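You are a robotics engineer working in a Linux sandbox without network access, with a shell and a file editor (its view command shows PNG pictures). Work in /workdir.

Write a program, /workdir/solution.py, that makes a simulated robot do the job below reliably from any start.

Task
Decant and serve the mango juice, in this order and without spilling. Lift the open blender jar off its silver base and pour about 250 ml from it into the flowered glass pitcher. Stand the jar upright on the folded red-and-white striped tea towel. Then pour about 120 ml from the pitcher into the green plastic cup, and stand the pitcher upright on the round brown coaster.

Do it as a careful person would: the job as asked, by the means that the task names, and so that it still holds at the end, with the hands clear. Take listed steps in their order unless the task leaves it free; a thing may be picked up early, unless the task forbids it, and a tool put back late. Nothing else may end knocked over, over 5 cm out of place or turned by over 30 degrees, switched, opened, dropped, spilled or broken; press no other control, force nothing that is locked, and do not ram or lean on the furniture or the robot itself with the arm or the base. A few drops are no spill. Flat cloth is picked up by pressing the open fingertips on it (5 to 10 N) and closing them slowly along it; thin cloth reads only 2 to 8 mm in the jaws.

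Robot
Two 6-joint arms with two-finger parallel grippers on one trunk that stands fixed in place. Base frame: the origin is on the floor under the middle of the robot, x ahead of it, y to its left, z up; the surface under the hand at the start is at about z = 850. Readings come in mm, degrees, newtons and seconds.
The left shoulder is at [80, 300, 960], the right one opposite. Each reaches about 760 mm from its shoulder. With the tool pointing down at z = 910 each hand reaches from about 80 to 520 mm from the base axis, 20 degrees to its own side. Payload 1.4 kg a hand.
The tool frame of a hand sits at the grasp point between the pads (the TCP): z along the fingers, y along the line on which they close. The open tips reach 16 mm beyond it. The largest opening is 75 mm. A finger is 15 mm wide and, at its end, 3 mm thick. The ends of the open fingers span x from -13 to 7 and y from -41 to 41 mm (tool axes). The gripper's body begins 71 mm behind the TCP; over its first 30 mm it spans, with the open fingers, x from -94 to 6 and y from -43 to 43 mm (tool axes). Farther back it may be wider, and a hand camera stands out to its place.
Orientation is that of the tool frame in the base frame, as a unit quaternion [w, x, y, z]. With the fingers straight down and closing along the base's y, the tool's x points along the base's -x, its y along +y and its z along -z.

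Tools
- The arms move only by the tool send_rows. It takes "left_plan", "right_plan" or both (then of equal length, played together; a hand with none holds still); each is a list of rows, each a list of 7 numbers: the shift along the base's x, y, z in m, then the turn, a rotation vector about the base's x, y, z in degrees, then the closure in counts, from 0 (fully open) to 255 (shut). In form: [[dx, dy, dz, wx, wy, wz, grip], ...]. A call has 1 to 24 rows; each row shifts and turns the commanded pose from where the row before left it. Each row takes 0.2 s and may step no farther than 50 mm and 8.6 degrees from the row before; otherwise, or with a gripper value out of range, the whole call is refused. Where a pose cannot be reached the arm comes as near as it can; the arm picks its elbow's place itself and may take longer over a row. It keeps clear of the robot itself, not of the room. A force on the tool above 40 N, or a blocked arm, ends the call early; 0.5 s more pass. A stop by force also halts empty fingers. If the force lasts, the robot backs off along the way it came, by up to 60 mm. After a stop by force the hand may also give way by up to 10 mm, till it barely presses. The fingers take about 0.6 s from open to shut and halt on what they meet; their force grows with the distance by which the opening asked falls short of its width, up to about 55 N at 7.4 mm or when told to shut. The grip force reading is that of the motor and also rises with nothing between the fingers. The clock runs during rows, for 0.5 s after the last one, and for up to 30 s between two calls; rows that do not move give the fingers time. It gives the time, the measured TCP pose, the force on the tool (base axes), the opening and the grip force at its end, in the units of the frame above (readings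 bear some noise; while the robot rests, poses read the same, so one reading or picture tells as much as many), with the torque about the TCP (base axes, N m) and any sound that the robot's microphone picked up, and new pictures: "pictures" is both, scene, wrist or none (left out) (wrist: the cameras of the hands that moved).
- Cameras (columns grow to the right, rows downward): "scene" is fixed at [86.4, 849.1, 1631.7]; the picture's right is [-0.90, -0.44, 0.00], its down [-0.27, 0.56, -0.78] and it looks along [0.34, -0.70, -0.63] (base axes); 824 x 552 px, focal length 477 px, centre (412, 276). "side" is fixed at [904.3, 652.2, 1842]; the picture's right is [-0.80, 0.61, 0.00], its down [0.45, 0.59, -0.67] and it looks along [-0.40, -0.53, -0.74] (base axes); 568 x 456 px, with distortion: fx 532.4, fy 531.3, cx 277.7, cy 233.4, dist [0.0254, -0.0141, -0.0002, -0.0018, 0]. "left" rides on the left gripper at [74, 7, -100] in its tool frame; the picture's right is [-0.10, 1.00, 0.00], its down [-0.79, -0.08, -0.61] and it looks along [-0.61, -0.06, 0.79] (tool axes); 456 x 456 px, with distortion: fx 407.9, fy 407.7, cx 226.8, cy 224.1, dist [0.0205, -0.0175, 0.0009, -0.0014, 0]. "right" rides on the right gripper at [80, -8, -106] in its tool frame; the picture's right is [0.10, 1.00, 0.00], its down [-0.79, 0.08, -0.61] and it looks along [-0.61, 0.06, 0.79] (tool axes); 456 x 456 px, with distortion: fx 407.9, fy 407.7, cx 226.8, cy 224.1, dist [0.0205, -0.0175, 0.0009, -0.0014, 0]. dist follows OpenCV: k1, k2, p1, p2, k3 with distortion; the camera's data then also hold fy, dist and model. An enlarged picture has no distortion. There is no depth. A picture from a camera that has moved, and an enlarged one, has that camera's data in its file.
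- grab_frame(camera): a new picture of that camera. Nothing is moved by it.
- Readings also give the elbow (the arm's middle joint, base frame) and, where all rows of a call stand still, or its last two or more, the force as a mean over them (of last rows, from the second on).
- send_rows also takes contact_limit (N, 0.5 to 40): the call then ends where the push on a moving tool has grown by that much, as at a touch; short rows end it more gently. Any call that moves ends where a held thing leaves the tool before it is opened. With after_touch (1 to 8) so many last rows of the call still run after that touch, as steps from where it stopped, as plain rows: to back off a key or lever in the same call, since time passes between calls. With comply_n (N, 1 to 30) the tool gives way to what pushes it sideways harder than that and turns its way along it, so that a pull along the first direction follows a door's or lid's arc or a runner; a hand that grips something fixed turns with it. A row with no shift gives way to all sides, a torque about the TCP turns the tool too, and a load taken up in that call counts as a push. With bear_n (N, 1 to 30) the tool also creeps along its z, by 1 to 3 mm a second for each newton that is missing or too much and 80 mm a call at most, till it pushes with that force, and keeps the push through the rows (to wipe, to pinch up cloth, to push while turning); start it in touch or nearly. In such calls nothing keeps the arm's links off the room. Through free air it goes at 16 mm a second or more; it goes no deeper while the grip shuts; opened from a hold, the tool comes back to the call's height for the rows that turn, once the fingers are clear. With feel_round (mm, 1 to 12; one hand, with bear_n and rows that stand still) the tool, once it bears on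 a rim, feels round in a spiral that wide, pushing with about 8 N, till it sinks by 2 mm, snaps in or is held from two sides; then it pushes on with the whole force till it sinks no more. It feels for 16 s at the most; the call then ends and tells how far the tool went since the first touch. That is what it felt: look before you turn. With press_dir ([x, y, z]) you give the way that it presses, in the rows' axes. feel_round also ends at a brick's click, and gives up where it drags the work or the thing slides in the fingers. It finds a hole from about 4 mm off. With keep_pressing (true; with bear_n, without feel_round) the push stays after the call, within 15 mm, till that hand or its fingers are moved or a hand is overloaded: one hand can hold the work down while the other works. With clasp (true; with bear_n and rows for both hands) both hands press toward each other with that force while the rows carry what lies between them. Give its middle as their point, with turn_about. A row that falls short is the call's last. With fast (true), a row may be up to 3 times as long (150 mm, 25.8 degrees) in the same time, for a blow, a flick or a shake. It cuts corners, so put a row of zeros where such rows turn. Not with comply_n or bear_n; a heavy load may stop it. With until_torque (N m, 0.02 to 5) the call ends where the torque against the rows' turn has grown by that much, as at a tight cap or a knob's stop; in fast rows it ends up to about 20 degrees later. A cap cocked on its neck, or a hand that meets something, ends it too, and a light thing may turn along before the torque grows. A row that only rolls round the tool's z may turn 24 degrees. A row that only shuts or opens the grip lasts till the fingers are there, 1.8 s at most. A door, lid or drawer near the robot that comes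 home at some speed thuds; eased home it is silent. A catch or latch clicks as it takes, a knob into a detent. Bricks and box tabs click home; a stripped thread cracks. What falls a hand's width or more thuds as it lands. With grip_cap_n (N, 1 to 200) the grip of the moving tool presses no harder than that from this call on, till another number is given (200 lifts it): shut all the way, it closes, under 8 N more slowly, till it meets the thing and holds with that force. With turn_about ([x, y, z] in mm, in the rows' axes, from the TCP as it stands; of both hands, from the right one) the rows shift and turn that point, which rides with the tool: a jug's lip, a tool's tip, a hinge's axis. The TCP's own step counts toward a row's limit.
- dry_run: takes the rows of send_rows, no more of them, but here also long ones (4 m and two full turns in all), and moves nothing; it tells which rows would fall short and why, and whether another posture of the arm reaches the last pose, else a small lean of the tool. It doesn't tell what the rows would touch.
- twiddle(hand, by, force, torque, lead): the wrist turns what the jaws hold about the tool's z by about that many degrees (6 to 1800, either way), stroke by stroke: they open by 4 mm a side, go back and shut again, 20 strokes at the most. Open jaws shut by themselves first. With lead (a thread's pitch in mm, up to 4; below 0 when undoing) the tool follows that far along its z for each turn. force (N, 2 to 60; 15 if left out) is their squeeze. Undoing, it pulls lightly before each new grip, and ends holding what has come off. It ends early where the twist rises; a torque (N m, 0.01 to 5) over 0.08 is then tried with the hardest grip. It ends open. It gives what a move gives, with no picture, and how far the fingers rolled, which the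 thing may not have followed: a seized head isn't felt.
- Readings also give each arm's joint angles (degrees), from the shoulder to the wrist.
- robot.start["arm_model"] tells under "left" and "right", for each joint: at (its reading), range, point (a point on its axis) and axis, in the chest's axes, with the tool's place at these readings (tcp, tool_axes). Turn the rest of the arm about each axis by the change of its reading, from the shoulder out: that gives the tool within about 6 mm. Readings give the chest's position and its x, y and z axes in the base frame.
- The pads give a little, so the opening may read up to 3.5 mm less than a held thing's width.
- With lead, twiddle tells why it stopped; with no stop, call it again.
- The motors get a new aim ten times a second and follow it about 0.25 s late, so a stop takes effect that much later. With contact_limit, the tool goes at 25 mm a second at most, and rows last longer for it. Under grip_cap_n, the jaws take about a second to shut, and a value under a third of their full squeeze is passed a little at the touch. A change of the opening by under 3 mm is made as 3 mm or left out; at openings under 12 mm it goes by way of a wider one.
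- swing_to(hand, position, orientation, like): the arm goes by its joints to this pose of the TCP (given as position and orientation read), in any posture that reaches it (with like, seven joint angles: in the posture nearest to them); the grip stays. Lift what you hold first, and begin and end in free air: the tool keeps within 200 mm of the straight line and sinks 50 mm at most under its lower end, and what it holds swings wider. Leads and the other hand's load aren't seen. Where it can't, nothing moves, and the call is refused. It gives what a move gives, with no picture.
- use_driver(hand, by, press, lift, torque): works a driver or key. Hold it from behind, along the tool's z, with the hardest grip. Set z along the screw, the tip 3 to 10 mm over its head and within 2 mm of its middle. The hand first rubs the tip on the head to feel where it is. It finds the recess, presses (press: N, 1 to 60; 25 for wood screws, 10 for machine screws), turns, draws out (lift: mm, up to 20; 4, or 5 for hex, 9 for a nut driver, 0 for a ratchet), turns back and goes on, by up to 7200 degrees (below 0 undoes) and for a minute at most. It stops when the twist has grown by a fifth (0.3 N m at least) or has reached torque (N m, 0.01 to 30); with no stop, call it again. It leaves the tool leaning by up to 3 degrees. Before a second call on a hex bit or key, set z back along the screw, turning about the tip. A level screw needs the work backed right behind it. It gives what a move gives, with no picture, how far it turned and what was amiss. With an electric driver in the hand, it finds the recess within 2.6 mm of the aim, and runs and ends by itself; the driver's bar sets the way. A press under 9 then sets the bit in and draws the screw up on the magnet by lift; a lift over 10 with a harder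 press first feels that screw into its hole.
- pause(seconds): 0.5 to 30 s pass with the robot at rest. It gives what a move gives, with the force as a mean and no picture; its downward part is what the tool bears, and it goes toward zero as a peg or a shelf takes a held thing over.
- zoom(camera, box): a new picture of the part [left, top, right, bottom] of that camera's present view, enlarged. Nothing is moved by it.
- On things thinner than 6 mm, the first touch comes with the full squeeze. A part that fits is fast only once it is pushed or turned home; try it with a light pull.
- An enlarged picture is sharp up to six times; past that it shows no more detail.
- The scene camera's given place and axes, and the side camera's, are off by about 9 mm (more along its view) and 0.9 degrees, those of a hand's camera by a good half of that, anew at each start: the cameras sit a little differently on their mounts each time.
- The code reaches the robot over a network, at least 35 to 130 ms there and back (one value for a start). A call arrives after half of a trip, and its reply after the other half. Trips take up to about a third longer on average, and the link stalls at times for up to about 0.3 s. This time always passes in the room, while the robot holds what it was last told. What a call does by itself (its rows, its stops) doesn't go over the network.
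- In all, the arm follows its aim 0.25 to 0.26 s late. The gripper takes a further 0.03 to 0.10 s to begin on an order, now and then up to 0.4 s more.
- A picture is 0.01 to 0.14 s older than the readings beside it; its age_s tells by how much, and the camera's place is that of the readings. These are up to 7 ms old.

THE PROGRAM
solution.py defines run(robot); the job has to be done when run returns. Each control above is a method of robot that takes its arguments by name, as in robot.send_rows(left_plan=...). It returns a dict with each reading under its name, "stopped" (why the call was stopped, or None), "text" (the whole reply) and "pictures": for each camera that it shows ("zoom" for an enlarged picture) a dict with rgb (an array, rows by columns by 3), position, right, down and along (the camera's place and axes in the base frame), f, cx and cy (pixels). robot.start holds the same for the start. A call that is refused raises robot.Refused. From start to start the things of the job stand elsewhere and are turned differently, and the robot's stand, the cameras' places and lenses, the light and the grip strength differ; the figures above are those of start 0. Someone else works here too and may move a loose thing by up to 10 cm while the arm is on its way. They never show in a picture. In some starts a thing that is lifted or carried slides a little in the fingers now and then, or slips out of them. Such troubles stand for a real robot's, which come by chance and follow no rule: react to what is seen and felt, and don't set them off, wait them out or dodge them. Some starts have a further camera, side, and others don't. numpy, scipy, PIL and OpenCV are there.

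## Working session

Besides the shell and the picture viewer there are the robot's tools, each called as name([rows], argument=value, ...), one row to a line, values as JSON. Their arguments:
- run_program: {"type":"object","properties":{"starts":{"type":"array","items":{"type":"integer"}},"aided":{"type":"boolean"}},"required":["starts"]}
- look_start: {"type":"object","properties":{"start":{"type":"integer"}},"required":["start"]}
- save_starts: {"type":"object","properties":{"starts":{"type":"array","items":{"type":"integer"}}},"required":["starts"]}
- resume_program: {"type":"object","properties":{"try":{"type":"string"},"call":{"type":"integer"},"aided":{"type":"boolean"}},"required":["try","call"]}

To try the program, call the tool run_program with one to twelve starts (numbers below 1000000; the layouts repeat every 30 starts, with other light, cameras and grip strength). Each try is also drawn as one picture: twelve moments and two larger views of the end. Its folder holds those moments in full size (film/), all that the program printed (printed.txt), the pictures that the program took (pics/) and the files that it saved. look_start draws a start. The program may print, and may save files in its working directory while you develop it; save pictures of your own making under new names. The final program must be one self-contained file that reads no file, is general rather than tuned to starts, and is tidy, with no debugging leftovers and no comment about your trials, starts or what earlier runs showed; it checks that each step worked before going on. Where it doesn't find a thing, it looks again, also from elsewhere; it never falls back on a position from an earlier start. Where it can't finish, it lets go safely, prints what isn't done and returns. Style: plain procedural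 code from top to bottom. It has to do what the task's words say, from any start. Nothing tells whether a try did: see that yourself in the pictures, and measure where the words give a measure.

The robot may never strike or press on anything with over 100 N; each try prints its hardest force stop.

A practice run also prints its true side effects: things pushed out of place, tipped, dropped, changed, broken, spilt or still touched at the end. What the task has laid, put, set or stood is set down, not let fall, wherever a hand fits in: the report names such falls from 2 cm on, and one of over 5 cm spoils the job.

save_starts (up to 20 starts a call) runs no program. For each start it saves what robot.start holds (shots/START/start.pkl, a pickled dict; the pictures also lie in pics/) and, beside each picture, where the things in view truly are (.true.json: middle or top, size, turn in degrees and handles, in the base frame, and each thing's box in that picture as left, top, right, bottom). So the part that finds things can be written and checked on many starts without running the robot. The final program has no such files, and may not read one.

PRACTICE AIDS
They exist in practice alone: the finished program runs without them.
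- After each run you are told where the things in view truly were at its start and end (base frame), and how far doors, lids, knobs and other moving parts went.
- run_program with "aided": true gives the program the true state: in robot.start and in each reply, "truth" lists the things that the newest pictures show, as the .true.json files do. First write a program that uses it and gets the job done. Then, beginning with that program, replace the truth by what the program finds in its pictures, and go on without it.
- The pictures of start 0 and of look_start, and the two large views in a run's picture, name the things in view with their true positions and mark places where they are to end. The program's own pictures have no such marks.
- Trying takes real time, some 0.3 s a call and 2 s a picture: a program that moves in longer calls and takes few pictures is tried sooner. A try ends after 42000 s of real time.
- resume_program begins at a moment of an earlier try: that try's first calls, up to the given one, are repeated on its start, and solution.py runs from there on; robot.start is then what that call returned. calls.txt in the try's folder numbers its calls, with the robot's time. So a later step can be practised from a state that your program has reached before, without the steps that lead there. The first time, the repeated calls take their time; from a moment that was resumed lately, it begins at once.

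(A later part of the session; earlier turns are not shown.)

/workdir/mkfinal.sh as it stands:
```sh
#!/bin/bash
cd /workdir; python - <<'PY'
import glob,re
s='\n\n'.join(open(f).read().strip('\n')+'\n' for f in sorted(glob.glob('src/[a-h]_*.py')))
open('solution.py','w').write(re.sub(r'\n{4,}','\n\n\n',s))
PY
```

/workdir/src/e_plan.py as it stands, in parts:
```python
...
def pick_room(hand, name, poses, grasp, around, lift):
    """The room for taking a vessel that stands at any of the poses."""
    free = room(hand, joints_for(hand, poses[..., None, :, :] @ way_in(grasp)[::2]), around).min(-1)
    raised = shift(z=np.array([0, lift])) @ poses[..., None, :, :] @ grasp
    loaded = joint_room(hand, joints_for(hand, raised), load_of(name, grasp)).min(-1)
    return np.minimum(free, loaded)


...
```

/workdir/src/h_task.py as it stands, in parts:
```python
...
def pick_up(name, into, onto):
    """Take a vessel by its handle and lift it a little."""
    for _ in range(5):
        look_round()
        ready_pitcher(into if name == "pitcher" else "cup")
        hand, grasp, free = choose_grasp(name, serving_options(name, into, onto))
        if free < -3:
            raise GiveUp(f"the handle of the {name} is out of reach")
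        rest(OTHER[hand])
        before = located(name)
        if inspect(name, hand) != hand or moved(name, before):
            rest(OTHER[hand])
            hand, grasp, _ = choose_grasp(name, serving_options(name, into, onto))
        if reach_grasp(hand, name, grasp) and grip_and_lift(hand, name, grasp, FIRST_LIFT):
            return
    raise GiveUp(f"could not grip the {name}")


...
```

```bash
cd /workdir && cat src/b_shapes.py src/d_move.py; sed -n 60,208p src/a_geo.py
```

```text
# ---------------------------------------------------------------- the things

# Upright cones (x, bottom z, top z, bottom radius, top radius) that cover each thing.
BULK = {
    "jar": [(0, 0, 232, 53, 64), (82, 55, 232, 16, 16), (104, 55, 232, 15, 15)],
    "pitcher": [(0, 0, 165, 70, 42), (0, 165, 216, 42, 49), (-48, 195, 216, 8, 12),
                (66, 180, 207, 14, 14), (91, 100, 200, 11, 11)],
    "cup": [(0, 0, 100, 29, 38)],
    "glass": [(0, 0, 125, 35, 35)],
    "blender": [(0, 0, 112, 110, 110), (0, 112, 165, 98, 62)],
    "towel": [(0, 0, 17, 100, 100)],
    "coaster": [(0, 0, 6, 50, 50)],
}
HEIGHT = {name: max(cone[2] for cone in cones) for name, cones in BULK.items()}
# Balls (z, radius) that stand for a thing where it hides another.
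SCREEN = {
    "jar": [(35, 54), (85, 56), (135, 56), (185, 58)],
    "pitcher": [(35, 66), (95, 55), (160, 42)],
    "cup": [(28, 30), (50, 31), (72, 33)],
    "blender": [(50, 85), (90, 85), (115, 75)],
}
FLAT = ("towel", "coaster")
JAR_SEAT = 150.0        # the jar's foot above the foot of the blender

# The inside of each vessel as (radius, z), the tip of its spout, and its weight and centre.
INSIDE = {
    "jar": [(50, 33), (52, 74), (56, 167), (59.5, 232)],
    "pitcher": [(56, 5), (62, 10), (64, 18), (64.5, 28), (63, 40), (53, 92), (43.5, 137), (39.3, 167),
                (40, 187), (45, 205), (48, 214)],
    "cup": [(26, 3), (35, 100)],
}
LIP = {"jar": np.array([-66.0, 0, 232]), "pitcher": np.array([-59.0, 0, 216])}
EMPTY = {"jar": (6.7, [12, 0, 78]), "pitcher": (8.2, [8, 0, 95])}
JUICE_WEIGHT = 0.0103
FOOT = 55.0         # the radius on which either vessel stands
DEPTH = {"jar": 8.0, "pitcher": 18.0}       # how far behind the TCP the jaws pinch the handle

# Where the lip is held while tilting: (tilt, distance back from the mouth, height over it).
POUR_PATH = {
    "jar": np.array([(0, 110, 170), (30, 70, 145), (50, 30, 98), (60, 10, 70), (70, 4, 48),
                     (80, 4, 33), (95, 4, 26)]),
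    "pitcher": np.array([(0, 60, 260), (30, 50, 235), (50, 30, 180), (70, 8, 92), (80, 4, 48),
                         (88, 4, 32), (105, 4, 30)]),
}


def skin(name):
    """Points on the outside of a thing."""
    rings = [ring(r0 + (r1 - r0) * t, z0 + (z1 - z0) * t, 10 if r0 > 20 else 2) + [x, 0, 0]
             for x, z0, z1, r0, r1 in BULK[name] for t in np.linspace(0, 1, 2 + (z1 - z0) // 80)]
    return np.concatenate(rings)


def inner_radius(name, z):
    r, zs = np.array(INSIDE[name], float).T
    return np.interp(z, zs, r, left=0)


def volume_under(name, level):
    z = np.linspace(INSIDE[name][0][1], max(level, INSIDE[name][0][1]), 60)
    return np.pi * np.mean(inner_radius(name, z) ** 2) * (z[-1] - z[0]) / 1000


def cells(name, tilt):
    """Millilitre by millilitre, the inside of a tilted vessel from its lowest place up."""
    x, z = grid(np.arange(-69, 70, 2.0), np.arange(1, HEIGHT[name], 2.0))
    ml = 2 * np.sqrt(np.maximum(inner_radius(name, z) ** 2 - x * x, 0)) * 4 / 1000
    height = x * np.sin(np.radians(tilt)) + z * np.cos(np.radians(tilt))
    order = np.argsort(np.where(ml > 0, height, np.inf))[:np.count_nonzero(ml)]
    return np.stack([x, 0 * x, z], -1)[order], height[order], ml[order]


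def kept_at(name, tilt):
    """What a vessel can still hold at this tilt."""
    points, height, ml = cells(name, tilt)
    r, z = np.array([row for row in INSIDE[name] if row[1] > 150]).T
    brinks = z * np.cos(np.radians(tilt)) - r * np.sin(np.radians(tilt))
    under = np.clip((brinks.max() - height) / 2 + 0.5, 0, 1)
    return (ml * under)[points[:, 2] < z[brinks.argmax()]].sum()


def tilt_keeping(name, volume):
    tilts = np.arange(101, 50, -1.0)
    return np.interp(max(volume, 2), [kept_at(name, tilt) for tilt in tilts], tilts)


def load_of(name, grasp, tilt=0.0):
    """The load on a tool that holds the vessel at the pose grasp of the vessel's frame."""
    weight, centre = EMPTY[name]
    points, _, ml = cells(name, tilt)
    juice = JUICE_WEIGHT * ml * (np.cumsum(ml) <= S["juice"][name])
    return inv(grasp) @ np.r_[weight * np.array(centre) + juice @ points, weight + juice.sum()]


def handle_grasps(name):
    """Tool poses across the handle, from either side: the jaws close toward the vessel."""
    if name == "jar":
        side, pitch, z = grid([-90, 90], [-20, -15, -11, -8, -4, 0, 5], [108, 134])
        return shift(101 + 0.04 * z, 0, z) @ turn("y", 2.3) @ pointing(side, pitch) @ shift(z=DEPTH[name])
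    side, pitch = grid([-90, 90], [0, 5, 10, 15, 20])
    z = np.interp(pitch, [0, 10, 20], [126, 120, 108])      # the finger stays under the handle's arch
    return shift(85 + 0.06 * z, 0, z) @ turn("y", 3) @ pointing(side, pitch) @ shift(z=DEPTH[name])


def rim_grasps():
    """Tool poses that pinch the pitcher's rim lengthwise, away from its spout and handle."""
    spot, side, pitch = grid([-130, -110, -90, -70, -50, 50, 70, 90, 110, 130], [-1, 1], [20, 30, 40])
    lean = turn("z", spot) @ shift(40, 8 * side, 204) @ turn("y", 10)
    return lean @ pointing(90 * side, pitch)


def pouring(name, mouth, yaw, tilt):
    """The pose of a vessel at this tilt on its way to pour into the given mouth."""
    tilts, back, height = POUR_PATH[name].T
    lip = shift(np.interp(tilt, tilts, back), 0, np.interp(tilt, tilts, height))
    return upright(mouth, yaw) @ lip @ turn("y", -np.asarray(tilt)) @ shift(*-LIP[name])


def top_of(name):
    return place(located(name)) + HEIGHT[name] * UP


def foot_height(name):
    """The height of a vessel's lowest point."""
    return carry(located(name), ring(FOOT, 0))[:, 2].min()




# ---------------------------------------------------------------- moving a soft arm

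HEAVY = 18.0        # from this sag of shoulder, elbow and wrist together, an arm rests far from its command
EASE = 0.7          # the share of the joints' friction that then helps to hold it up


def rows_to(hand, q, load, lag):
    """Rows that command a posture, beyond its aim by the sag and by the share lag of the friction."""
    arm, bend = S[hand], sag(hand, q, load)
    lead = (FRICTION + FRICTION_PER_SAG * np.abs(bend)) * lag
    command = tool_at(hand, np.clip(q - S["pose"][hand] + bend + lead + arm["trim"], JOINT_LOW, JOINT_HIGH))
    step = between(arm["command"], command)
    parts = int(max(size(step[:3]) / 49, size(step[3:]) / 8.5)) + 1
    arm.update(aim=q, load=load, command=command)
    grip = int(round(255 * (1 - arm["opening"] / 75)))
    return [[*map(float, step / parts * [0.001, 0.001, 0.001, 1, 1, 1]), grip]] * parts


def rows_for(hand, postures, loads):
    """Rows through the postures; under a heavy load, the last ones ease the command back toward the arm."""
    arm, rows = S[hand], []
    for q, load in zip(postures, loads):
        arm["lag"] = np.clip(arm["lag"] + 8 * (q - arm["aim"]), -1, 1)
        rows += rows_to(hand, q, load, arm["lag"])
    bend = sag(hand, arm["aim"], arm["load"]) * [0, 1, 1, 1, 0, 0]
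    if np.abs(bend).sum() > HEAVY:
        lifting = arm["lag"] * np.sign(bend) > -EASE * (bend != 0)
        for lag in (arm["lag"], np.where(lifting, -EASE * np.sign(bend), arm["lag"])):
            rows += rows_to(hand, arm["aim"], arm["load"], lag)
    return rows


def play(hand, postures, loads):
    """Command the postures; gives why the arm stopped, if it did."""
    arm, rows = S[hand], rows_for(hand, postures, loads)
    for k in range(0, len(rows), 24):
        reply = S["robot"].send_rows(**{hand + "_plan": rows[k:k + 24]}, **arm["options"])
        arm["options"] = {}
        take_readings(reply)
        if reply["stopped"]:
            arm.update(aim=posture(hand), command=reading(reply, hand))
            return reply["stopped"]
    return None


def bear_again(hand, postures):
    """A stop among these postures has taken away the lead for the sag: give it back bit by bit."""
    arm, load = S[hand], S[hand]["load"]
    q = postures[np.argmin(size(postures - posture(hand) - sag(hand, posture(hand), load)))]
    for top in (1.05, 1.15, 1.25):
        relax(hand)
        arm.update(aim=q, command=tool_at(hand, q - S["pose"][hand]))
        if not play(hand, [q] * 16, np.outer(np.interp(range(16), [0, 10, 12, 15], [0.1, top, top, 1]), load)):
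            break
    relax(hand)
    rows_for(hand, [arm["aim"]], [load])


def send(hand, postures, loads):
    """Command the postures, and check that the arm went on and that it still holds its vessel."""
    arm = S[hand]
    stopped = play(hand, postures, loads)
    if arm["holds"] and not stopped and arm["squeeze"] < 10:        # the jaws have given way: shut them again
        stopped = play(hand, [arm["aim"]] * 4, [arm["load"]] * 4)
    if arm["holds"] and arm["width"] < 0.4 * arm["gripped"]:
        raise Slipped(f"the {arm['holds']} slipped out of the {hand} hand")
    if stopped:
        if arm["holds"]:
            bear_again(hand, postures)
        raise Stopped(f"the {hand} arm was {stopped}")


def follow(hand, path, pace=1.0, load=None, rows=2):
    """Ease along a path of postures, while the load changes to the given one."""
    arm = S[hand]
    path = np.vstack([arm["aim"], path])
    tools = tool_at(hand, path)
    steps = between(tools[:-1], tools[1:])
    lengths = [size(steps[:, :3]) / 22, size(steps[:, 3:]) / 4, abs(np.diff(path, axis=0)).max(-1) / 5]
    way = np.r_[0, np.cumsum(np.max(lengths, 0) / pace + 1e-6)]
    calls = int(way[-1] / 20) + 1
    rows = max(int(way[-1] / calls) + 2, rows)
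    t = np.linspace(0, 1, rows + 1)[1:]
    first, last = arm["load"], arm["load"] if load is None else load
    for k in range(calls):
        share = (k + t - 0.4 * np.sin(2 * np.pi * t) / (2 * np.pi)) / calls
        postures = np.stack([np.interp(share * way[-1], way, joint) for joint in path.T], -1)
        send(hand, postures, first + share[:, None] * (last - first))


def aimed(hand):
    return tool_at(hand, S[hand]["aim"])


def slide(hand, tools, **how):
    """Move the tool through the given poses on straight lines."""
    corners = np.concatenate([aimed(hand)[None], tools.reshape(-1, 4, 4)])
    line = np.concatenate([blend(A, B, 7)[1:] for A, B in zip(corners, corners[1:])])
    follow(hand, joints_for(hand, line), **how)


def go(hand, path):
    follow(hand, path, 0.9 if S[hand]["holds"] else 1.4)


def travel(hand, T):
    """Take the tool to the pose T, round whatever is in the way."""
    go(hand, route(hand, joints_for(hand, T)))


def settle(hand, mm=1.5):
    """Trim the command until the arm is where it aims."""
    arm = S[hand]
    for _ in range(3):
        off = between(located(hand), aimed(hand))
        if size(off[:3]) < mm and size(off[3:]) < 0.4 * mm:
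            return
        arm["trim"] = np.clip(arm["trim"] + 0.7 * (arm["aim"] - posture(hand)), -6, 6)
        follow(hand, arm["aim"])


def relax(hand):
    """Aim at where the arm is, so that it pushes no more than its load needs."""
    S[hand].update(aim=posture(hand), trim=np.zeros(6), lag=np.zeros(6))


def set_jaws(hand, opening):
    S[hand]["opening"] = opening
    follow(hand, S[hand]["aim"], rows=5)


def wait(seconds):
    take_readings(S["robot"].pause(seconds=seconds))
def carry(T, points):
    """Points (n, 3) of the frame T, in the outer frame."""
    return np.asarray(points, float) @ np.swapaxes(T[..., :3, :3], -1, -2) + T[..., None, :3, 3]


def nudge(T, d):
    """T shifted by d[:3] and turned about its own origin by the rotation vector d[3:]."""
    d = np.asarray(d, float)
    R = Rotation.from_rotvec(np.radians(d[..., 3:]).reshape(-1, 3)).as_matrix()
    out = shift(*np.moveaxis(place(T) + d[..., :3], -1, 0))
    out[..., :3, :3] = R.reshape(d.shape[:-1] + (3, 3)) @ T[..., :3, :3]
    return out


def between(A, B):
    """The d for which nudge(A, d) is B."""
    R = B[..., :3, :3] @ np.swapaxes(A[..., :3, :3], -1, -2)
    w = Rotation.from_matrix(R.reshape(-1, 3, 3)).as_rotvec().reshape(R.shape[:-1])
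    return np.concatenate([place(B) - place(A), np.degrees(w)], -1)


def blend(A, B, n=12):
    return nudge(A, np.linspace(0, 1, n)[:, None] * between(A, B))


def size(v):
    return np.linalg.norm(v, axis=-1)


def unit(v):
    return v / np.maximum(size(v), 1e-9)[..., None]


def yaw_of(T):
    return np.degrees(np.arctan2(T[..., 1, 0], T[..., 0, 0]))


def tilt_of(T):
    return np.degrees(np.arccos(np.clip(T[..., 2, 2], -1, 1)))


def upright(point, yaw):
    return shift(*np.moveaxis(np.asarray(point, float), -1, 0)) @ turn("z", yaw)


def ring(r, z, n=12):
    a = np.arange(n) * 2 * np.pi / n
    return np.stack([r * np.cos(a), r * np.sin(a), np.full(n, float(z))], -1)


def together(*balls):
    """Several sets of balls (centres, radii) as one."""
    return tuple(np.concatenate(part) for part in zip(*balls))


def grid(*values):
    return [v.ravel() for v in np.meshgrid(*values, indexing="ij")]


def pointing(yaw, pitch):
    """The tool with its fingers toward yaw and pitch below level, its camera underneath."""
    return turn("z", yaw) @ turn("y", 90.0 + np.asarray(pitch))


# ---------------------------------------------------------------- the arms

ARM_ROOT = np.array([60.0, 300.0, 960.0])
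SHOULDER, UPPER_ARM, FOREARM, WRIST = 20.0, 264.0, 252.3, 74.0
WRIST_IN_TOOL = np.array([-43.7, 0.0, -166.4])
ELBOW_STRAIGHT = 13.76
JOINT_LOW = np.array([-148, -88, -90, -88, 2, -118.0])
JOINT_HIGH = np.array([173, 118, 175, 88, 178, 118.0])
STIFFNESS = np.radians([80, 80, 80, 10, 10, 10.0]) * 1000      # N mm per degree
FRICTION = np.array([0.12, 0.4, 0.5, 0.42, 0.3, 0.3])          # degrees of lag
FRICTION_PER_SAG = np.array([0, 0.09, 0.07, 0.025, 0.025, 0.015])
NO_LOAD = np.zeros(4)       # a load is (weight * its place in the tool frame, weight)

# Balls (x, y, z, radius) round the hand in the tool frame: fingers, body, wrist and camera.
HAND_BALLS = np.array([
    [-5, 0, -4, 30], [-18, 30, -52, 36], [-18, -30, -52, 36], [-22, 0, -86, 46],
    [-66, 0, -86, 46], [-44, 0, -128, 38], [-44, 0, -166, 44], [12, 0, -130, 14],
    [45, 0, -120, 14], [78, 0, -110, 22.0]])


def joints_for(hand, T):
    """Joint angles for a tool pose; beyond reach, the elbow's angle falls under straight."""
    s = HANDS[hand]
    x, y, z = T[..., :3, 0], T[..., :3, 1], T[..., :3, 2]
    d = carry(T, WRIST_IN_TOOL[None])[..., 0, :] - ARM_ROOT * [1, s, 1]
    swing = np.arctan2(d[..., 1], d[..., 0])
    out = np.stack([np.cos(swing), np.sin(swing), 0 * swing], -1)
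    pitch = np.arctan2((z * out).sum(-1), z[..., 2])
    pitch = np.where(pitch < -1.0, pitch + 2 * np.pi, pitch)
    r = np.hypot(d[..., 0], d[..., 1]) - SHOULDER - WRIST * np.sin(pitch)
    h = d[..., 2] - WRIST * np.cos(pitch)
    c = (r * r + h * h - UPPER_ARM ** 2 - FOREARM ** 2) / (2 * UPPER_ARM * FOREARM)
    elbow = np.arccos(np.clip(c, -1, 1)) - np.maximum(c - 1, 0)
    q2 = np.arctan2(r, h) - np.arctan2(FOREARM * np.sin(elbow), UPPER_ARM + FOREARM * np.cos(elbow))
    q3 = elbow + np.radians(ELBOW_STRAIGHT)
    q5 = np.pi / 2 + s * np.arcsin(np.clip((z * np.cross(UP, out)).sum(-1), -1, 1))
    under = out * np.cos(pitch)[..., None] - UP * np.sin(pitch)[..., None]
    q6 = s * np.arctan2((under * y).sum(-1), (under * x).sum(-1))
    return np.degrees(np.stack([-s * swing, q2, q3, pitch - q2 - q3, q5, q6], -1))


def arm_frames(hand, q):
    """The frames of the six joints and of the tool."""
    s = HANDS[hand]
    root = shift(*(ARM_ROOT * [1, s, 1])) @ turn("z", -s * q[..., 0])
    shoulder = root @ shift(SHOULDER) @ turn("y", q[..., 1])
    elbow = shoulder @ shift(z=UPPER_ARM) @ turn("y", q[..., 2] - ELBOW_STRAIGHT)
    pitch = elbow @ shift(z=FOREARM) @ turn("y", q[..., 3] + ELBOW_STRAIGHT)
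    yaw = pitch @ shift(z=WRIST) @ turn("x", -s * (q[..., 4] - 90))
    roll = yaw @ turn("z", -s * q[..., 5])
    return root, shoulder, elbow, pitch, yaw, roll, roll @ shift(*-WRIST_IN_TOOL)


def tool_at(hand, q):
    return arm_frames(hand, q)[-1]


def sag(hand, q, load):
    """How far each joint must be commanded beyond its aim to bear a load."""
    s = HANDS[hand]
    *frames, tool = arm_frames(hand, q)
    moment = (tool[..., :3, :] @ load[..., None])[..., 0]
    torques = [sign * (F[..., :3, axis] * np.cross(moment - load[..., 3:] * place(F), UP)).sum(-1)
               for F, axis, sign in zip(frames, (2, 1, 1, 1, 0, 2), (-s, 1, 1, 1, -s, -s))]
    return np.stack(torques, -1) / STIFFNESS


def joint_room(hand, q, load=NO_LOAD):
    """Degrees left to the joint limits with this load, or the reach left in steps of 1.5 mm."""
    q = q - S["pose"][hand]
    both = np.stack([q, q + sag(hand, q, load)]) if load[3] else q[None]
    bend = q[..., 2] - ELBOW_STRAIGHT
    reach = np.where(bend > 0, bend ** 2 / 51, bend / 0.44)
    return np.minimum(np.minimum(both - JOINT_LOW, JOINT_HIGH - both).min((0, -1)), reach / 1.5)


def arm_balls(hand, q):
    """Centres and radii of balls that cover the hand and the arm."""
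    _, shoulder, elbow, pitch, _, _, tool = arm_frames(hand, q)
    shares = np.array([0.25, 0.5, 0.75, 1.0])[:, None] * UP
    centres = [carry(tool, HAND_BALLS[:, :3]), carry(pitch, [[0, 0, 37], [-58, 0, 68]]),
               carry(elbow, shares * FOREARM), carry(shoulder, shares * UPPER_ARM)]
    return np.concatenate(centres, -2), np.r_[HAND_BALLS[:, 3], 42, 42, 46, 36, 34, 42, 42, 42, 42, 50]
```

```bash
cd /workdir && export OMP_NUM_THREADS=1 && python - <<'PY'
p='src/e_plan.py'; s=open(p).read()
old='''    """The room for taking a vessel that stands at any of the poses."""
'''
new='''    """The room for taking a vessel that stands at any of the poses; a lift that falls short matters less."""
'''
assert s.count(old)==1; s=s.replace(old,new)
old='''    return np.minimum(free, loaded)
'''
new='''    return np.minimum(free, np.maximum(loaded, loaded / 4))
'''
assert s.count(old)==1; s=s.replace(old,new)
open(p,'w').write(s)
PY
time python dev/shiftb.py src 0 8 13 18 23 2>&1 | sort -n
```

```text
13 0  r[-20,0,45] | jar -2.6 pitcher 8.7 tight cpu 4
13 1  r[-20,0,45] | jar 4.4 pitcher 6.3 cpu 4
13 2  r[-20,0,45] | jar 0.3 pitcher 10.4 tight cpu 4
13 3  r[-40,0,45] | jar 3.4 pitcher 9.5 cpu 4
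13 4  r[0,0,60] | jar 4.9 pitcher 8.0 cpu 4
13 5  r[0,0,60] | jar -1.3 pitcher 10.4 tight cpu 4
13 6  r[0,0,60] | jar 0.8 pitcher 10.4 tight cpu 4
13 7  r[-60,0,30] | jar 6.2 pitcher 9.7 cpu 4
18 0  l[-20,-30,45] | jar 0.0 pitcher 8.2 tight cpu 4
18 1  l[-40,-30,45] | jar 2.7 pitcher 7.7 cpu 4
18 2  l[0,-30,45] | jar -1.2 pitcher 8.9 tight cpu 4
18 3  l[-20,-30,45] | jar 8.3 pitcher 9.0 cpu 4
18 4  l[0,-30,45] | jar 5.1 pitcher 9.1 cpu 4
18 5  l[-20,-30,45] | jar 5.7 pitcher 7.0 cpu 4
18 6  l[0,-30,45] | jar 1.1 pitcher 7.8 tight cpu 4
18 7  l[-20,-30,45] | jar 0.6 pitcher 8.4 tight cpu 4
23 0  r[0,0,60] | jar 7.2 pitcher 9.0 cpu 4
23 1  r[0,0,60] | jar 1.5 pitcher 10.4 cpu 4
23 2  r[0,0,60] | jar 10.0 pitcher 9.7 cpu 4
23 3  r[0,0,60] | jar 9.3 pitcher 9.4 cpu 4
23 4  r[0,0,60] | jar 6.7 pitcher 9.2 cpu 4
23 5  r[0,0,60] | jar 1.4 pitcher 8.7 tight cpu 4
23 6  r[0,0,60] | jar -0.9 pitcher 10.1 tight cpu 4
23 7  r[0,0,60] | jar 1.5 pitcher 10.4 cpu 4
real	0m58.726s
user	1m36.036s
sys	0m2.234s
```

```bash
cd /workdir && export OMP_NUM_THREADS=1 && sed -i 's/        if free < -3:/        if free < -5:/' src/h_task.py && grep -n "free < -" src/*.py && awk 'length>120' src/*.py; (time timeout 550 python dev/fake.py 3 13 19 25) 2>&1 | tail -20
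```

```text
src/h_task.py:302:        if free < -5:
The pitcher got about 251 ml, and the jar stands on the towel.
The cup got about 117 ml, and the pitcher stands on the coaster.
3  | r v0.98 el22 d514 | r v0.96 el25 d460 | r v0.99 el56 d425 LO sc33 ri3 si39 | r v1.00 el25 d405  shift 0 [294 t309] cpu 8 real 9 pics 174 
The pitcher got about 251 ml, and the jar stands on the towel.
The cup got about 117 ml, and the pitcher stands on the coaster.
13  | r v0.99 el22 d523 | r v1.00 el25 d461 | r v1.00 el60 d408 LO sc85 ri3 si63 | r v1.00 el25 d395  shift 1 [340 t346] cpu 9 real 10 pics 198 
The pitcher got about 251 ml, and the jar stands on the towel.
The cup got about 117 ml, and the pitcher stands on the coaster.
25  | r v0.99 el23 d513 | r v0.96 el25 d472 | l v1.00 el60 d451 LO sc45 le3 si63 | l v1.00 el25 d349  shift 0 [304 t308] cpu 8 real 11 pics 183 
The pitcher got about 251 ml, and the jar stands on the towel.
The cup got about 117 ml, and the pitcher stands on the coaster.
19  | r v0.99 el21 d465 | r v1.00 el25 d500 | r v1.00 el62 d388 LO sc15 ri3 si8 | r v1.00 el25 d374  shift 1 [348 t335] cpu 10 real 17 pics 204 

real	0m27.019s
user	0m33.893s
sys	0m1.341s
```

```bash
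cd /workdir && cp -r src src_041 && ./mkfinal.sh && cp solution.py final_041.py && python -m py_compile solution.py && python -m pyflakes solution.py 2>&1 | head; wc -l solution.py
```

```text
python3.13: No module named pyflakes
2229 solution.py
```

run_program(starts=[80,81,82,103,108,109])

```text
start 80: the program ran to its end; ended at 525 s after 393 calls; force stops 0; side effects: none; picture: runs/046_start80/film.png
truly, at the start (base frame, mm): blender jar middle [777.0, 370.0, 1116.0], turned 123.0 degrees; flowered glass pitcher middle [550.0, 195.0, 958.0], turned -90.0 degrees; folded tea towel middle [430.0, 534.0, 858.0], turned -8.0 degrees; plastic cup middle [370.0, 145.0, 900.0], turned -143.0 degrees; coaster middle [379.0, 274.0, 853.0], turned -101.0 degrees; drinking glass middle [640.0, -220.0, 912.0], turned -50.0 degrees; drinking glass middle [650.0, -350.0, 912.0], turned -30.0 degrees; blender speed dial middle [695.0, 350.0, 936.0], turned to 0.0 degrees (shut 0.0, open 120.0); drinking glass middle [625.0, -100.0, 912.0], turned -70.0 degrees; drinking glass middle [635.0, 20.0, 912.0], turned -90.0 degrees; blender base middle [790.0, 350.0, 931.0], turned -90.0 degrees; left counter cupboard door middle [364.0, 293.0, 485.0], turned to 0.0 degrees (shut 0.0, open 108.0); right counter cupboard door middle [364.0, -193.0, 485.0], turned to 0.0 degrees (shut 0.0, open 108.0); mango middle [718.0, 598.0, 883.0], turned -28.0 degrees
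truly, at the end (base frame, mm): blender jar middle [424.0, 562.0, 983.0], turned 119.0 degrees; flowered glass pitcher middle [393.0, 272.0, 964.0], turned -18.0 degrees; folded tea towel middle [434.0, 536.0, 858.0], turned -8.0 degrees; plastic cup middle [370.0, 145.0, 900.0], turned -143.0 degrees; coaster middle [379.0, 274.0, 853.0], turned -101.0 degrees; blender rotor middle [436.0, 541.0, 907.0], turned to -1.3 degrees (shut 0.0, open 360.0)
truly, parts that move: blender speed dial turns from 0 (shut) to 120 (open) degrees: 0 at the start, 0 to 0 on the way, 0 at the end; left counter cupboard door turns from 0 (shut) to 108 (open) degrees: 0 at the start, 0 to 0 on the way, 0 at the end; right counter cupboard door turns from 0 (shut) to 108 (open) degrees: 0 at the start, 0 to 0 on the way, 0 at the end; pulse button slides from 0 (shut) to 3 (open) mm: -0 at the start, -0 to -0 on the way, -0 at the end; safety pin slides from 0 (shut) to 5 (open) mm: -0 at the start, -0 to -0 on the way, -0 at the end; drive coupling turns from 0 (shut) to 360 (open) degrees: -0 at the start, -0 to -0 on the way, -0 at the end; blender rotor turns from 0 (shut) to 360 (open) degrees: -1.3 at the start, -1.3 to -1.3 on the way, -1.3 at the end
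The pitcher got about 251 ml, and the jar stands on the towel.
The cup got about 122 ml, and the pitcher stands on the coaster.

start 81: the program ran to its end; ended at 495 s after 362 calls; force stops 0; side effects: none; picture: runs/046_start81/film.png
truly, at the start (base frame, mm): blender jar middle [777.0, 170.0, 1116.0], turned 123.0 degrees; flowered glass pitcher middle [566.0, -5.0, 958.0], turned 82.0 degrees; folded tea towel middle [420.0, 300.0, 858.0], turned 158.0 degrees; plastic cup middle [416.0, -194.0, 900.0], turned 95.0 degrees; coaster middle [390.0, 63.0, 853.0], turned 89.0 degrees; drinking glass middle [625.0, -300.0, 912.0], turned -70.0 degrees; drinking glass middle [635.0, -180.0, 912.0], turned -90.0 degrees; drinking glass middle [640.0, -420.0, 912.0], turned -50.0 degrees; blender speed dial middle [695.0, 150.0, 936.0], turned to 0.0 degrees (shut 0.0, open 120.0); mango middle [718.0, 398.0, 883.0], turned -28.0 degrees; drinking glass middle [650.0, -550.0, 912.0], turned -30.0 degrees; mango middle [750.0, 477.0, 884.0], turned -20.0 degrees; green tray middle [781.0, 464.0, 864.0], turned -115.0 degrees; spoon middle [390.0, 750.0, 859.0], turned -90.0 degrees; blender base middle [790.0, 150.0, 931.0], turned -90.0 degrees
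truly, at the end (base frame, mm): blender jar middle [419.0, 322.0, 983.0], turned 96.0 degrees; flowered glass pitcher middle [394.0, 77.0, 964.0], turned 82.0 degrees; folded tea towel middle [424.0, 299.0, 858.0], turned 156.0 degrees; plastic cup middle [416.0, -194.0, 900.0], turned 95.0 degrees; coaster middle [390.0, 63.0, 853.0], turned 90.0 degrees; blender rotor middle [421.0, 298.0, 907.0], turned to -1.3 degrees (shut 0.0, open 360.0)
truly, parts that move: blender speed dial turns from 0 (shut) to 120 (open) degrees: 0 at the start, 0 to 0 on the way, 0 at the end; pulse button slides from 0 (shut) to 3 (open) mm: -0 at the start, -0 to -0 on the way, -0 at the end; blender rotor turns from 0 (shut) to 360 (open) degrees: -1.3 at the start, -1.3 to -1.3 on the way, -1.3 at the end; safety pin slides from 0 (shut) to 5 (open) mm: -0 at the start, -0 to -0 on the way, -0 at the end; drive coupling turns from 0 (shut) to 360 (open) degrees: -0 at the start, -0 to -0 on the way, -0 at the end; top counter drawer slides from 0 (shut) to 475 (open) mm: 0 at the start, 0 to 0 on the way, 0 at the end
The pitcher got about 238 ml, and the jar stands on the towel.
The cup got about 120 ml, and the pitcher stands on the coaster.

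start 82: the program ran to its end; ended at 468 s after 340 calls; force stops 0; side effects: none; picture: runs/046_start82/film.png
truly, at the start (base frame, mm): blender jar middle [727.0, -80.0, 1116.0], turned 123.0 degrees; flowered glass pitcher middle [522.0, -220.0, 958.0], turned 102.0 degrees; folded tea towel middle [363.0, 166.0, 858.0], turned -153.0 degrees; plastic cup middle [441.0, -371.0, 900.0], turned -179.0 degrees; coaster middle [351.0, -151.0, 853.0], turned -105.0 degrees; spoon middle [340.0, 500.0, 859.0], turned -90.0 degrees; mango piece middle [636.0, 499.0, 867.0], turned -60.0 degrees; drinking glass middle [585.0, -430.0, 912.0], turned -90.0 degrees; mango middle [668.0, 148.0, 883.0], turned -28.0 degrees; mango middle [700.0, 227.0, 884.0], turned -20.0 degrees; mango piece middle [674.0, 481.0, 867.0], turned 30.0 degrees; steel bowl middle [660.0, 510.0, 882.0], turned -90.0 degrees; mango piece middle [645.0, 537.0, 866.0], turned -153.0 degrees; mango middle [740.0, 301.0, 884.0], turned -32.0 degrees; green tray middle [731.0, 214.0, 864.0], turned -115.0 degrees; mango piece middle [686.0, 526.0, 868.0], turned 119.0 degrees
truly, at the end (base frame, mm): blender jar middle [352.0, 188.0, 983.0], turned 119.0 degrees; flowered glass pitcher middle [352.0, -134.0, 964.0], turned 97.0 degrees; folded tea towel middle [364.0, 166.0, 858.0], turned -153.0 degrees; plastic cup middle [441.0, -371.0, 900.0], turned -179.0 degrees; coaster middle [351.0, -151.0, 853.0], turned -105.0 degrees; spoon middle [340.0, 500.0, 859.0], turned -90.0 degrees; blender rotor middle [363.0, 167.0, 907.0], turned to -1.3 degrees (shut 0.0, open 360.0)
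truly, parts that move: blender speed dial turns from 0 (shut) to 120 (open) degrees: 0 at the start, 0 to 0 on the way, 0 at the end; pulse button slides from 0 (shut) to 3 (open) mm: -0 at the start, -0 to -0 on the way, -0 at the end; left counter cupboard door turns from 0 (shut) to 108 (open) degrees: 0 at the start, 0 to 0 on the way, 0 at the end; blender rotor turns from 0 (shut) to 360 (open) degrees: -1.3 at the start, -1.3 to -1.3 on the way, -1.3 at the end; drive coupling turns from 0 (shut) to 360 (open) degrees: -0 at the start, -0 to -0 on the way, -0 at the end; safety pin slides from 0 (shut) to 5 (open) mm: -0 at the start, -0 to -0 on the way, -0 at the end; top counter drawer slides from 0 (shut) to 475 (open) mm: 0 at the start, 0 to 0 on the way, 0 at the end
The pitcher got about 244 ml, and the jar stands on the towel.
The cup got about 123 ml, and the pitcher stands on the coaster.

start 103: the program ran to its end; ended at 604 s after 446 calls; force stops 3, the hardest at 40 N; side effects: spilled 298 ml or g; tea towel was pushed out of place; blender jar is still touched; something was spilt; picture: runs/046_start103/film.png
truly, at the start (base frame, mm): blender jar middle [777.0, 120.0, 1116.0], turned 123.0 degrees; flowered glass pitcher middle [619.0, -86.0, 958.0], turned 2.0 degrees; folded tea towel middle [462.0, 382.0, 858.0], turned -109.0 degrees; plastic cup middle [394.0, -128.0, 900.0], turned -125.0 degrees; coaster middle [381.0, 76.0, 853.0], turned 83.0 degrees; drinking glass middle [625.0, -350.0, 912.0], turned -70.0 degrees; drinking glass middle [635.0, -230.0, 912.0], turned -90.0 degrees; drinking glass middle [640.0, -470.0, 912.0], turned -50.0 degrees; mango middle [718.0, 348.0, 883.0], turned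 -28.0 degrees; blender speed dial middle [695.0, 100.0, 936.0], turned to 0.0 degrees (shut 0.0, open 120.0); top counter drawer middle [563.0, 590.0, 735.0], slid to 0.0 (shut 0.0, open 475.0); spoon middle [390.0, 700.0, 859.0], turned -90.0 degrees; mango middle [750.0, 427.0, 884.0], turned -20.0 degrees; drinking glass middle [650.0, -600.0, 912.0], turned -30.0 degrees; green tray middle [781.0, 414.0, 864.0], turned -115.0 degrees; right counter cupboard door middle [364.0, -443.0, 485.0], turned to 0.0 degrees (shut 0.0, open 108.0)
truly, at the end (base frame, mm): blender jar middle [492.0, 261.0, 977.0], turned 88.0 degrees; flowered glass pitcher middle [611.0, -69.0, 958.0], turned 61.0 degrees; folded tea towel middle [549.0, 391.0, 858.0], turned -104.0 degrees; plastic cup middle [394.0, -128.0, 900.0], turned -125.0 degrees; coaster middle [381.0, 76.0, 853.0], turned 83.0 degrees; blender rotor middle [498.0, 249.0, 899.0], turned to -1.2 degrees (shut 0.0, open 360.0); mango middle [718.0, 348.0, 883.0], turned -28.0 degrees; mango middle [750.0, 427.0, 884.0], turned -20.0 degrees; pulse button middle [703.0, 120.0, 902.0], slid to -0.0 (shut 0.0, open 3.0); blender speed dial middle [695.0, 100.0, 936.0], turned to 0.0 degrees (shut 0.0, open 120.0); green tray middle [781.0, 414.0, 864.0], turned -114.0 degrees; mango middle [790.0, 501.0, 884.0], turned -32.0 degrees; drive coupling middle [790.0, 100.0, 993.0], turned to -0.0 degrees (shut 0.0, open 360.0); top counter drawer middle [563.0, 590.0, 735.0], slid to 0.0 (shut 0.0, open 475.0); blender base middle [790.0, 100.0, 931.0], turned -90.0 degrees; spoon middle [390.0, 700.0, 859.0], turned -90.0 degrees
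truly, parts that move: blender speed dial turns from 0 (shut) to 120 (open) degrees: 0 at the start, 0 to 0 on the way, 0 at the end; top counter drawer slides from 0 (shut) to 475 (open) mm: 0 at the start, 0 to 0 on the way, 0 at the end; right counter cupboard door turns from 0 (shut) to 108 (open) degrees: 0 at the start, 0 to 0 on the way, 0 at the end; pulse button slides from 0 (shut) to 3 (open) mm: -0 at the start, -0 to -0 on the way, -0 at the end; blender rotor turns from 0 (shut) to 360 (open) degrees: -1.3 at the start, -1.3 to -1.2 on the way, -1.2 at the end; drive coupling turns from 0 (shut) to 360 (open) degrees: -0 at the start, -0 to -0 on the way, -0 at the end; safety pin slides from 0 (shut) to 5 (open) mm: -0 at the start, -0 to -0 on the way, -0 at the end
Stopped: too many troubles with the jar. Not done: stand the jar on the towel; pour from the pitcher into the cup; stand the pitcher on the coaster.
The left arm stays where it is: the left arm was stopped in row 10 (left hand): the arm was blocked; the commanded pose is now the measured one.

start 108: the program ran to its end; ended at 227 s after 131 calls; force stops 0; side effects: pitcher tipped; beaker tipped; beaker was pushed out of place; picture: runs/046_start108/film.png
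truly, at the start (base frame, mm): blender jar middle [777.0, 120.0, 1116.0], turned 123.0 degrees; flowered glass pitcher middle [589.0, 16.0, 958.0], turned -95.0 degrees; folded tea towel middle [479.0, 293.0, 858.0], turned -158.0 degrees; plastic cup middle [436.0, -104.0, 900.0], turned 144.0 degrees; coaster middle [394.0, 33.0, 853.0], turned -14.0 degrees; drinking glass middle [625.0, -350.0, 912.0], turned -70.0 degrees; drinking glass middle [635.0, -230.0, 912.0], turned -90.0 degrees; drinking glass middle [640.0, -470.0, 912.0], turned -50.0 degrees; spoon middle [390.0, 700.0, 859.0], turned -90.0 degrees; drinking glass middle [650.0, -600.0, 912.0], turned -30.0 degrees; top counter drawer middle [563.0, 590.0, 735.0], slid to 0.0 (shut 0.0, open 475.0); mango middle [718.0, 348.0, 883.0], turned -28.0 degrees; blender speed dial middle [695.0, 100.0, 936.0], turned to 0.0 degrees (shut 0.0, open 120.0)
truly, at the end (base frame, mm): blender jar middle [777.0, 120.0, 1116.0], turned 123.0 degrees; flowered glass pitcher middle [488.0, -174.0, 904.0], turned -18.0 degrees; folded tea towel middle [479.0, 293.0, 858.0], turned -158.0 degrees; plastic cup middle [367.0, -477.0, 33.0], turned 103.0 degrees; coaster middle [394.0, 33.0, 853.0], turned -14.0 degrees
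truly, parts that move: top counter drawer slides from 0 (shut) to 475 (open) mm: 0 at the start, 0 to 0 on the way, 0 at the end; blender speed dial turns from 0 (shut) to 120 (open) degrees: 0 at the start, 0 to 0 on the way, 0 at the end; pulse button slides from 0 (shut) to 3 (open) mm: -0 at the start, -0 to -0 on the way, -0 at the end
Stopped: cannot see the pitcher. Not done: pour from the jar into the pitcher; stand the jar on the towel; pour from the pitcher into the cup; stand the pitcher on the coaster.

start 109: the program ran to its end; ended at 651 s after 500 calls; force stops 0; side effects: none; picture: runs/046_start109/film.png
truly, at the start (base frame, mm): blender jar middle [777.0, 220.0, 1116.0], turned 123.0 degrees; flowered glass pitcher middle [555.0, 178.0, 958.0], turned 19.0 degrees; folded tea towel middle [473.0, 483.0, 858.0], turned 160.0 degrees; plastic cup middle [429.0, 16.0, 900.0], turned 91.0 degrees; coaster middle [376.0, 210.0, 853.0], turned -90.0 degrees; drinking glass middle [625.0, -250.0, 912.0], turned -70.0 degrees; drinking glass middle [640.0, -370.0, 912.0], turned -50.0 degrees; drinking glass middle [635.0, -130.0, 912.0], turned -90.0 degrees; blender speed dial middle [695.0, 200.0, 936.0], turned to 0.0 degrees (shut 0.0, open 120.0); drinking glass middle [650.0, -500.0, 912.0], turned -30.0 degrees; mango middle [718.0, 448.0, 883.0], turned -28.0 degrees; right counter cupboard door middle [364.0, -343.0, 485.0], turned to 0.0 degrees (shut 0.0, open 108.0); blender base middle [790.0, 200.0, 931.0], turned -90.0 degrees; mango middle [750.0, 527.0, 884.0], turned -20.0 degrees; left counter cupboard door middle [364.0, 143.0, 485.0], turned to 0.0 degrees (shut 0.0, open 108.0); green tray middle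 [781.0, 514.0, 864.0], turned -115.0 degrees
truly, at the end (base frame, mm): blender jar middle [463.0, 506.0, 983.0], turned 121.0 degrees; flowered glass pitcher middle [386.0, 222.0, 964.0], turned 61.0 degrees; folded tea towel middle [475.0, 484.0, 858.0], turned 160.0 degrees; plastic cup middle [429.0, 16.0, 900.0], turned 91.0 degrees; coaster middle [376.0, 210.0, 853.0], turned -90.0 degrees; blender rotor middle [476.0, 485.0, 907.0], turned to -1.3 degrees (shut 0.0, open 360.0)
truly, parts that move: blender speed dial turns from 0 (shut) to 120 (open) degrees: 0 at the start, 0 to 0 on the way, 0 at the end; right counter cupboard door turns from 0 (shut) to 108 (open) degrees: 0 at the start, 0 to 0 on the way, 0 at the end; left counter cupboard door turns from 0 (shut) to 108 (open) degrees: 0 at the start, 0 to 0 on the way, 0 at the end; pulse button slides from 0 (shut) to 3 (open) mm: -0 at the start, -0 to -0 on the way, -0 at the end; blender rotor turns from 0 (shut) to 360 (open) degrees: -1.3 at the start, -1.3 to -1.3 on the way, -1.3 at the end; safety pin slides from 0 (shut) to 5 (open) mm: -0 at the start, -0 to -0 on the way, -0 at the end; drive coupling turns from 0 (shut) to 360 (open) degrees: -0 at the start, -0 to -0 on the way, -0 at the end; top counter drawer slides from 0 (shut) to 475 (open) mm: 0 at the start, 0 to 0 on the way, 0 at the end
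The pitcher got about 245 ml, and the jar stands on the towel.
The cup got about 118 ml, and the pitcher stands on the coaster.
```

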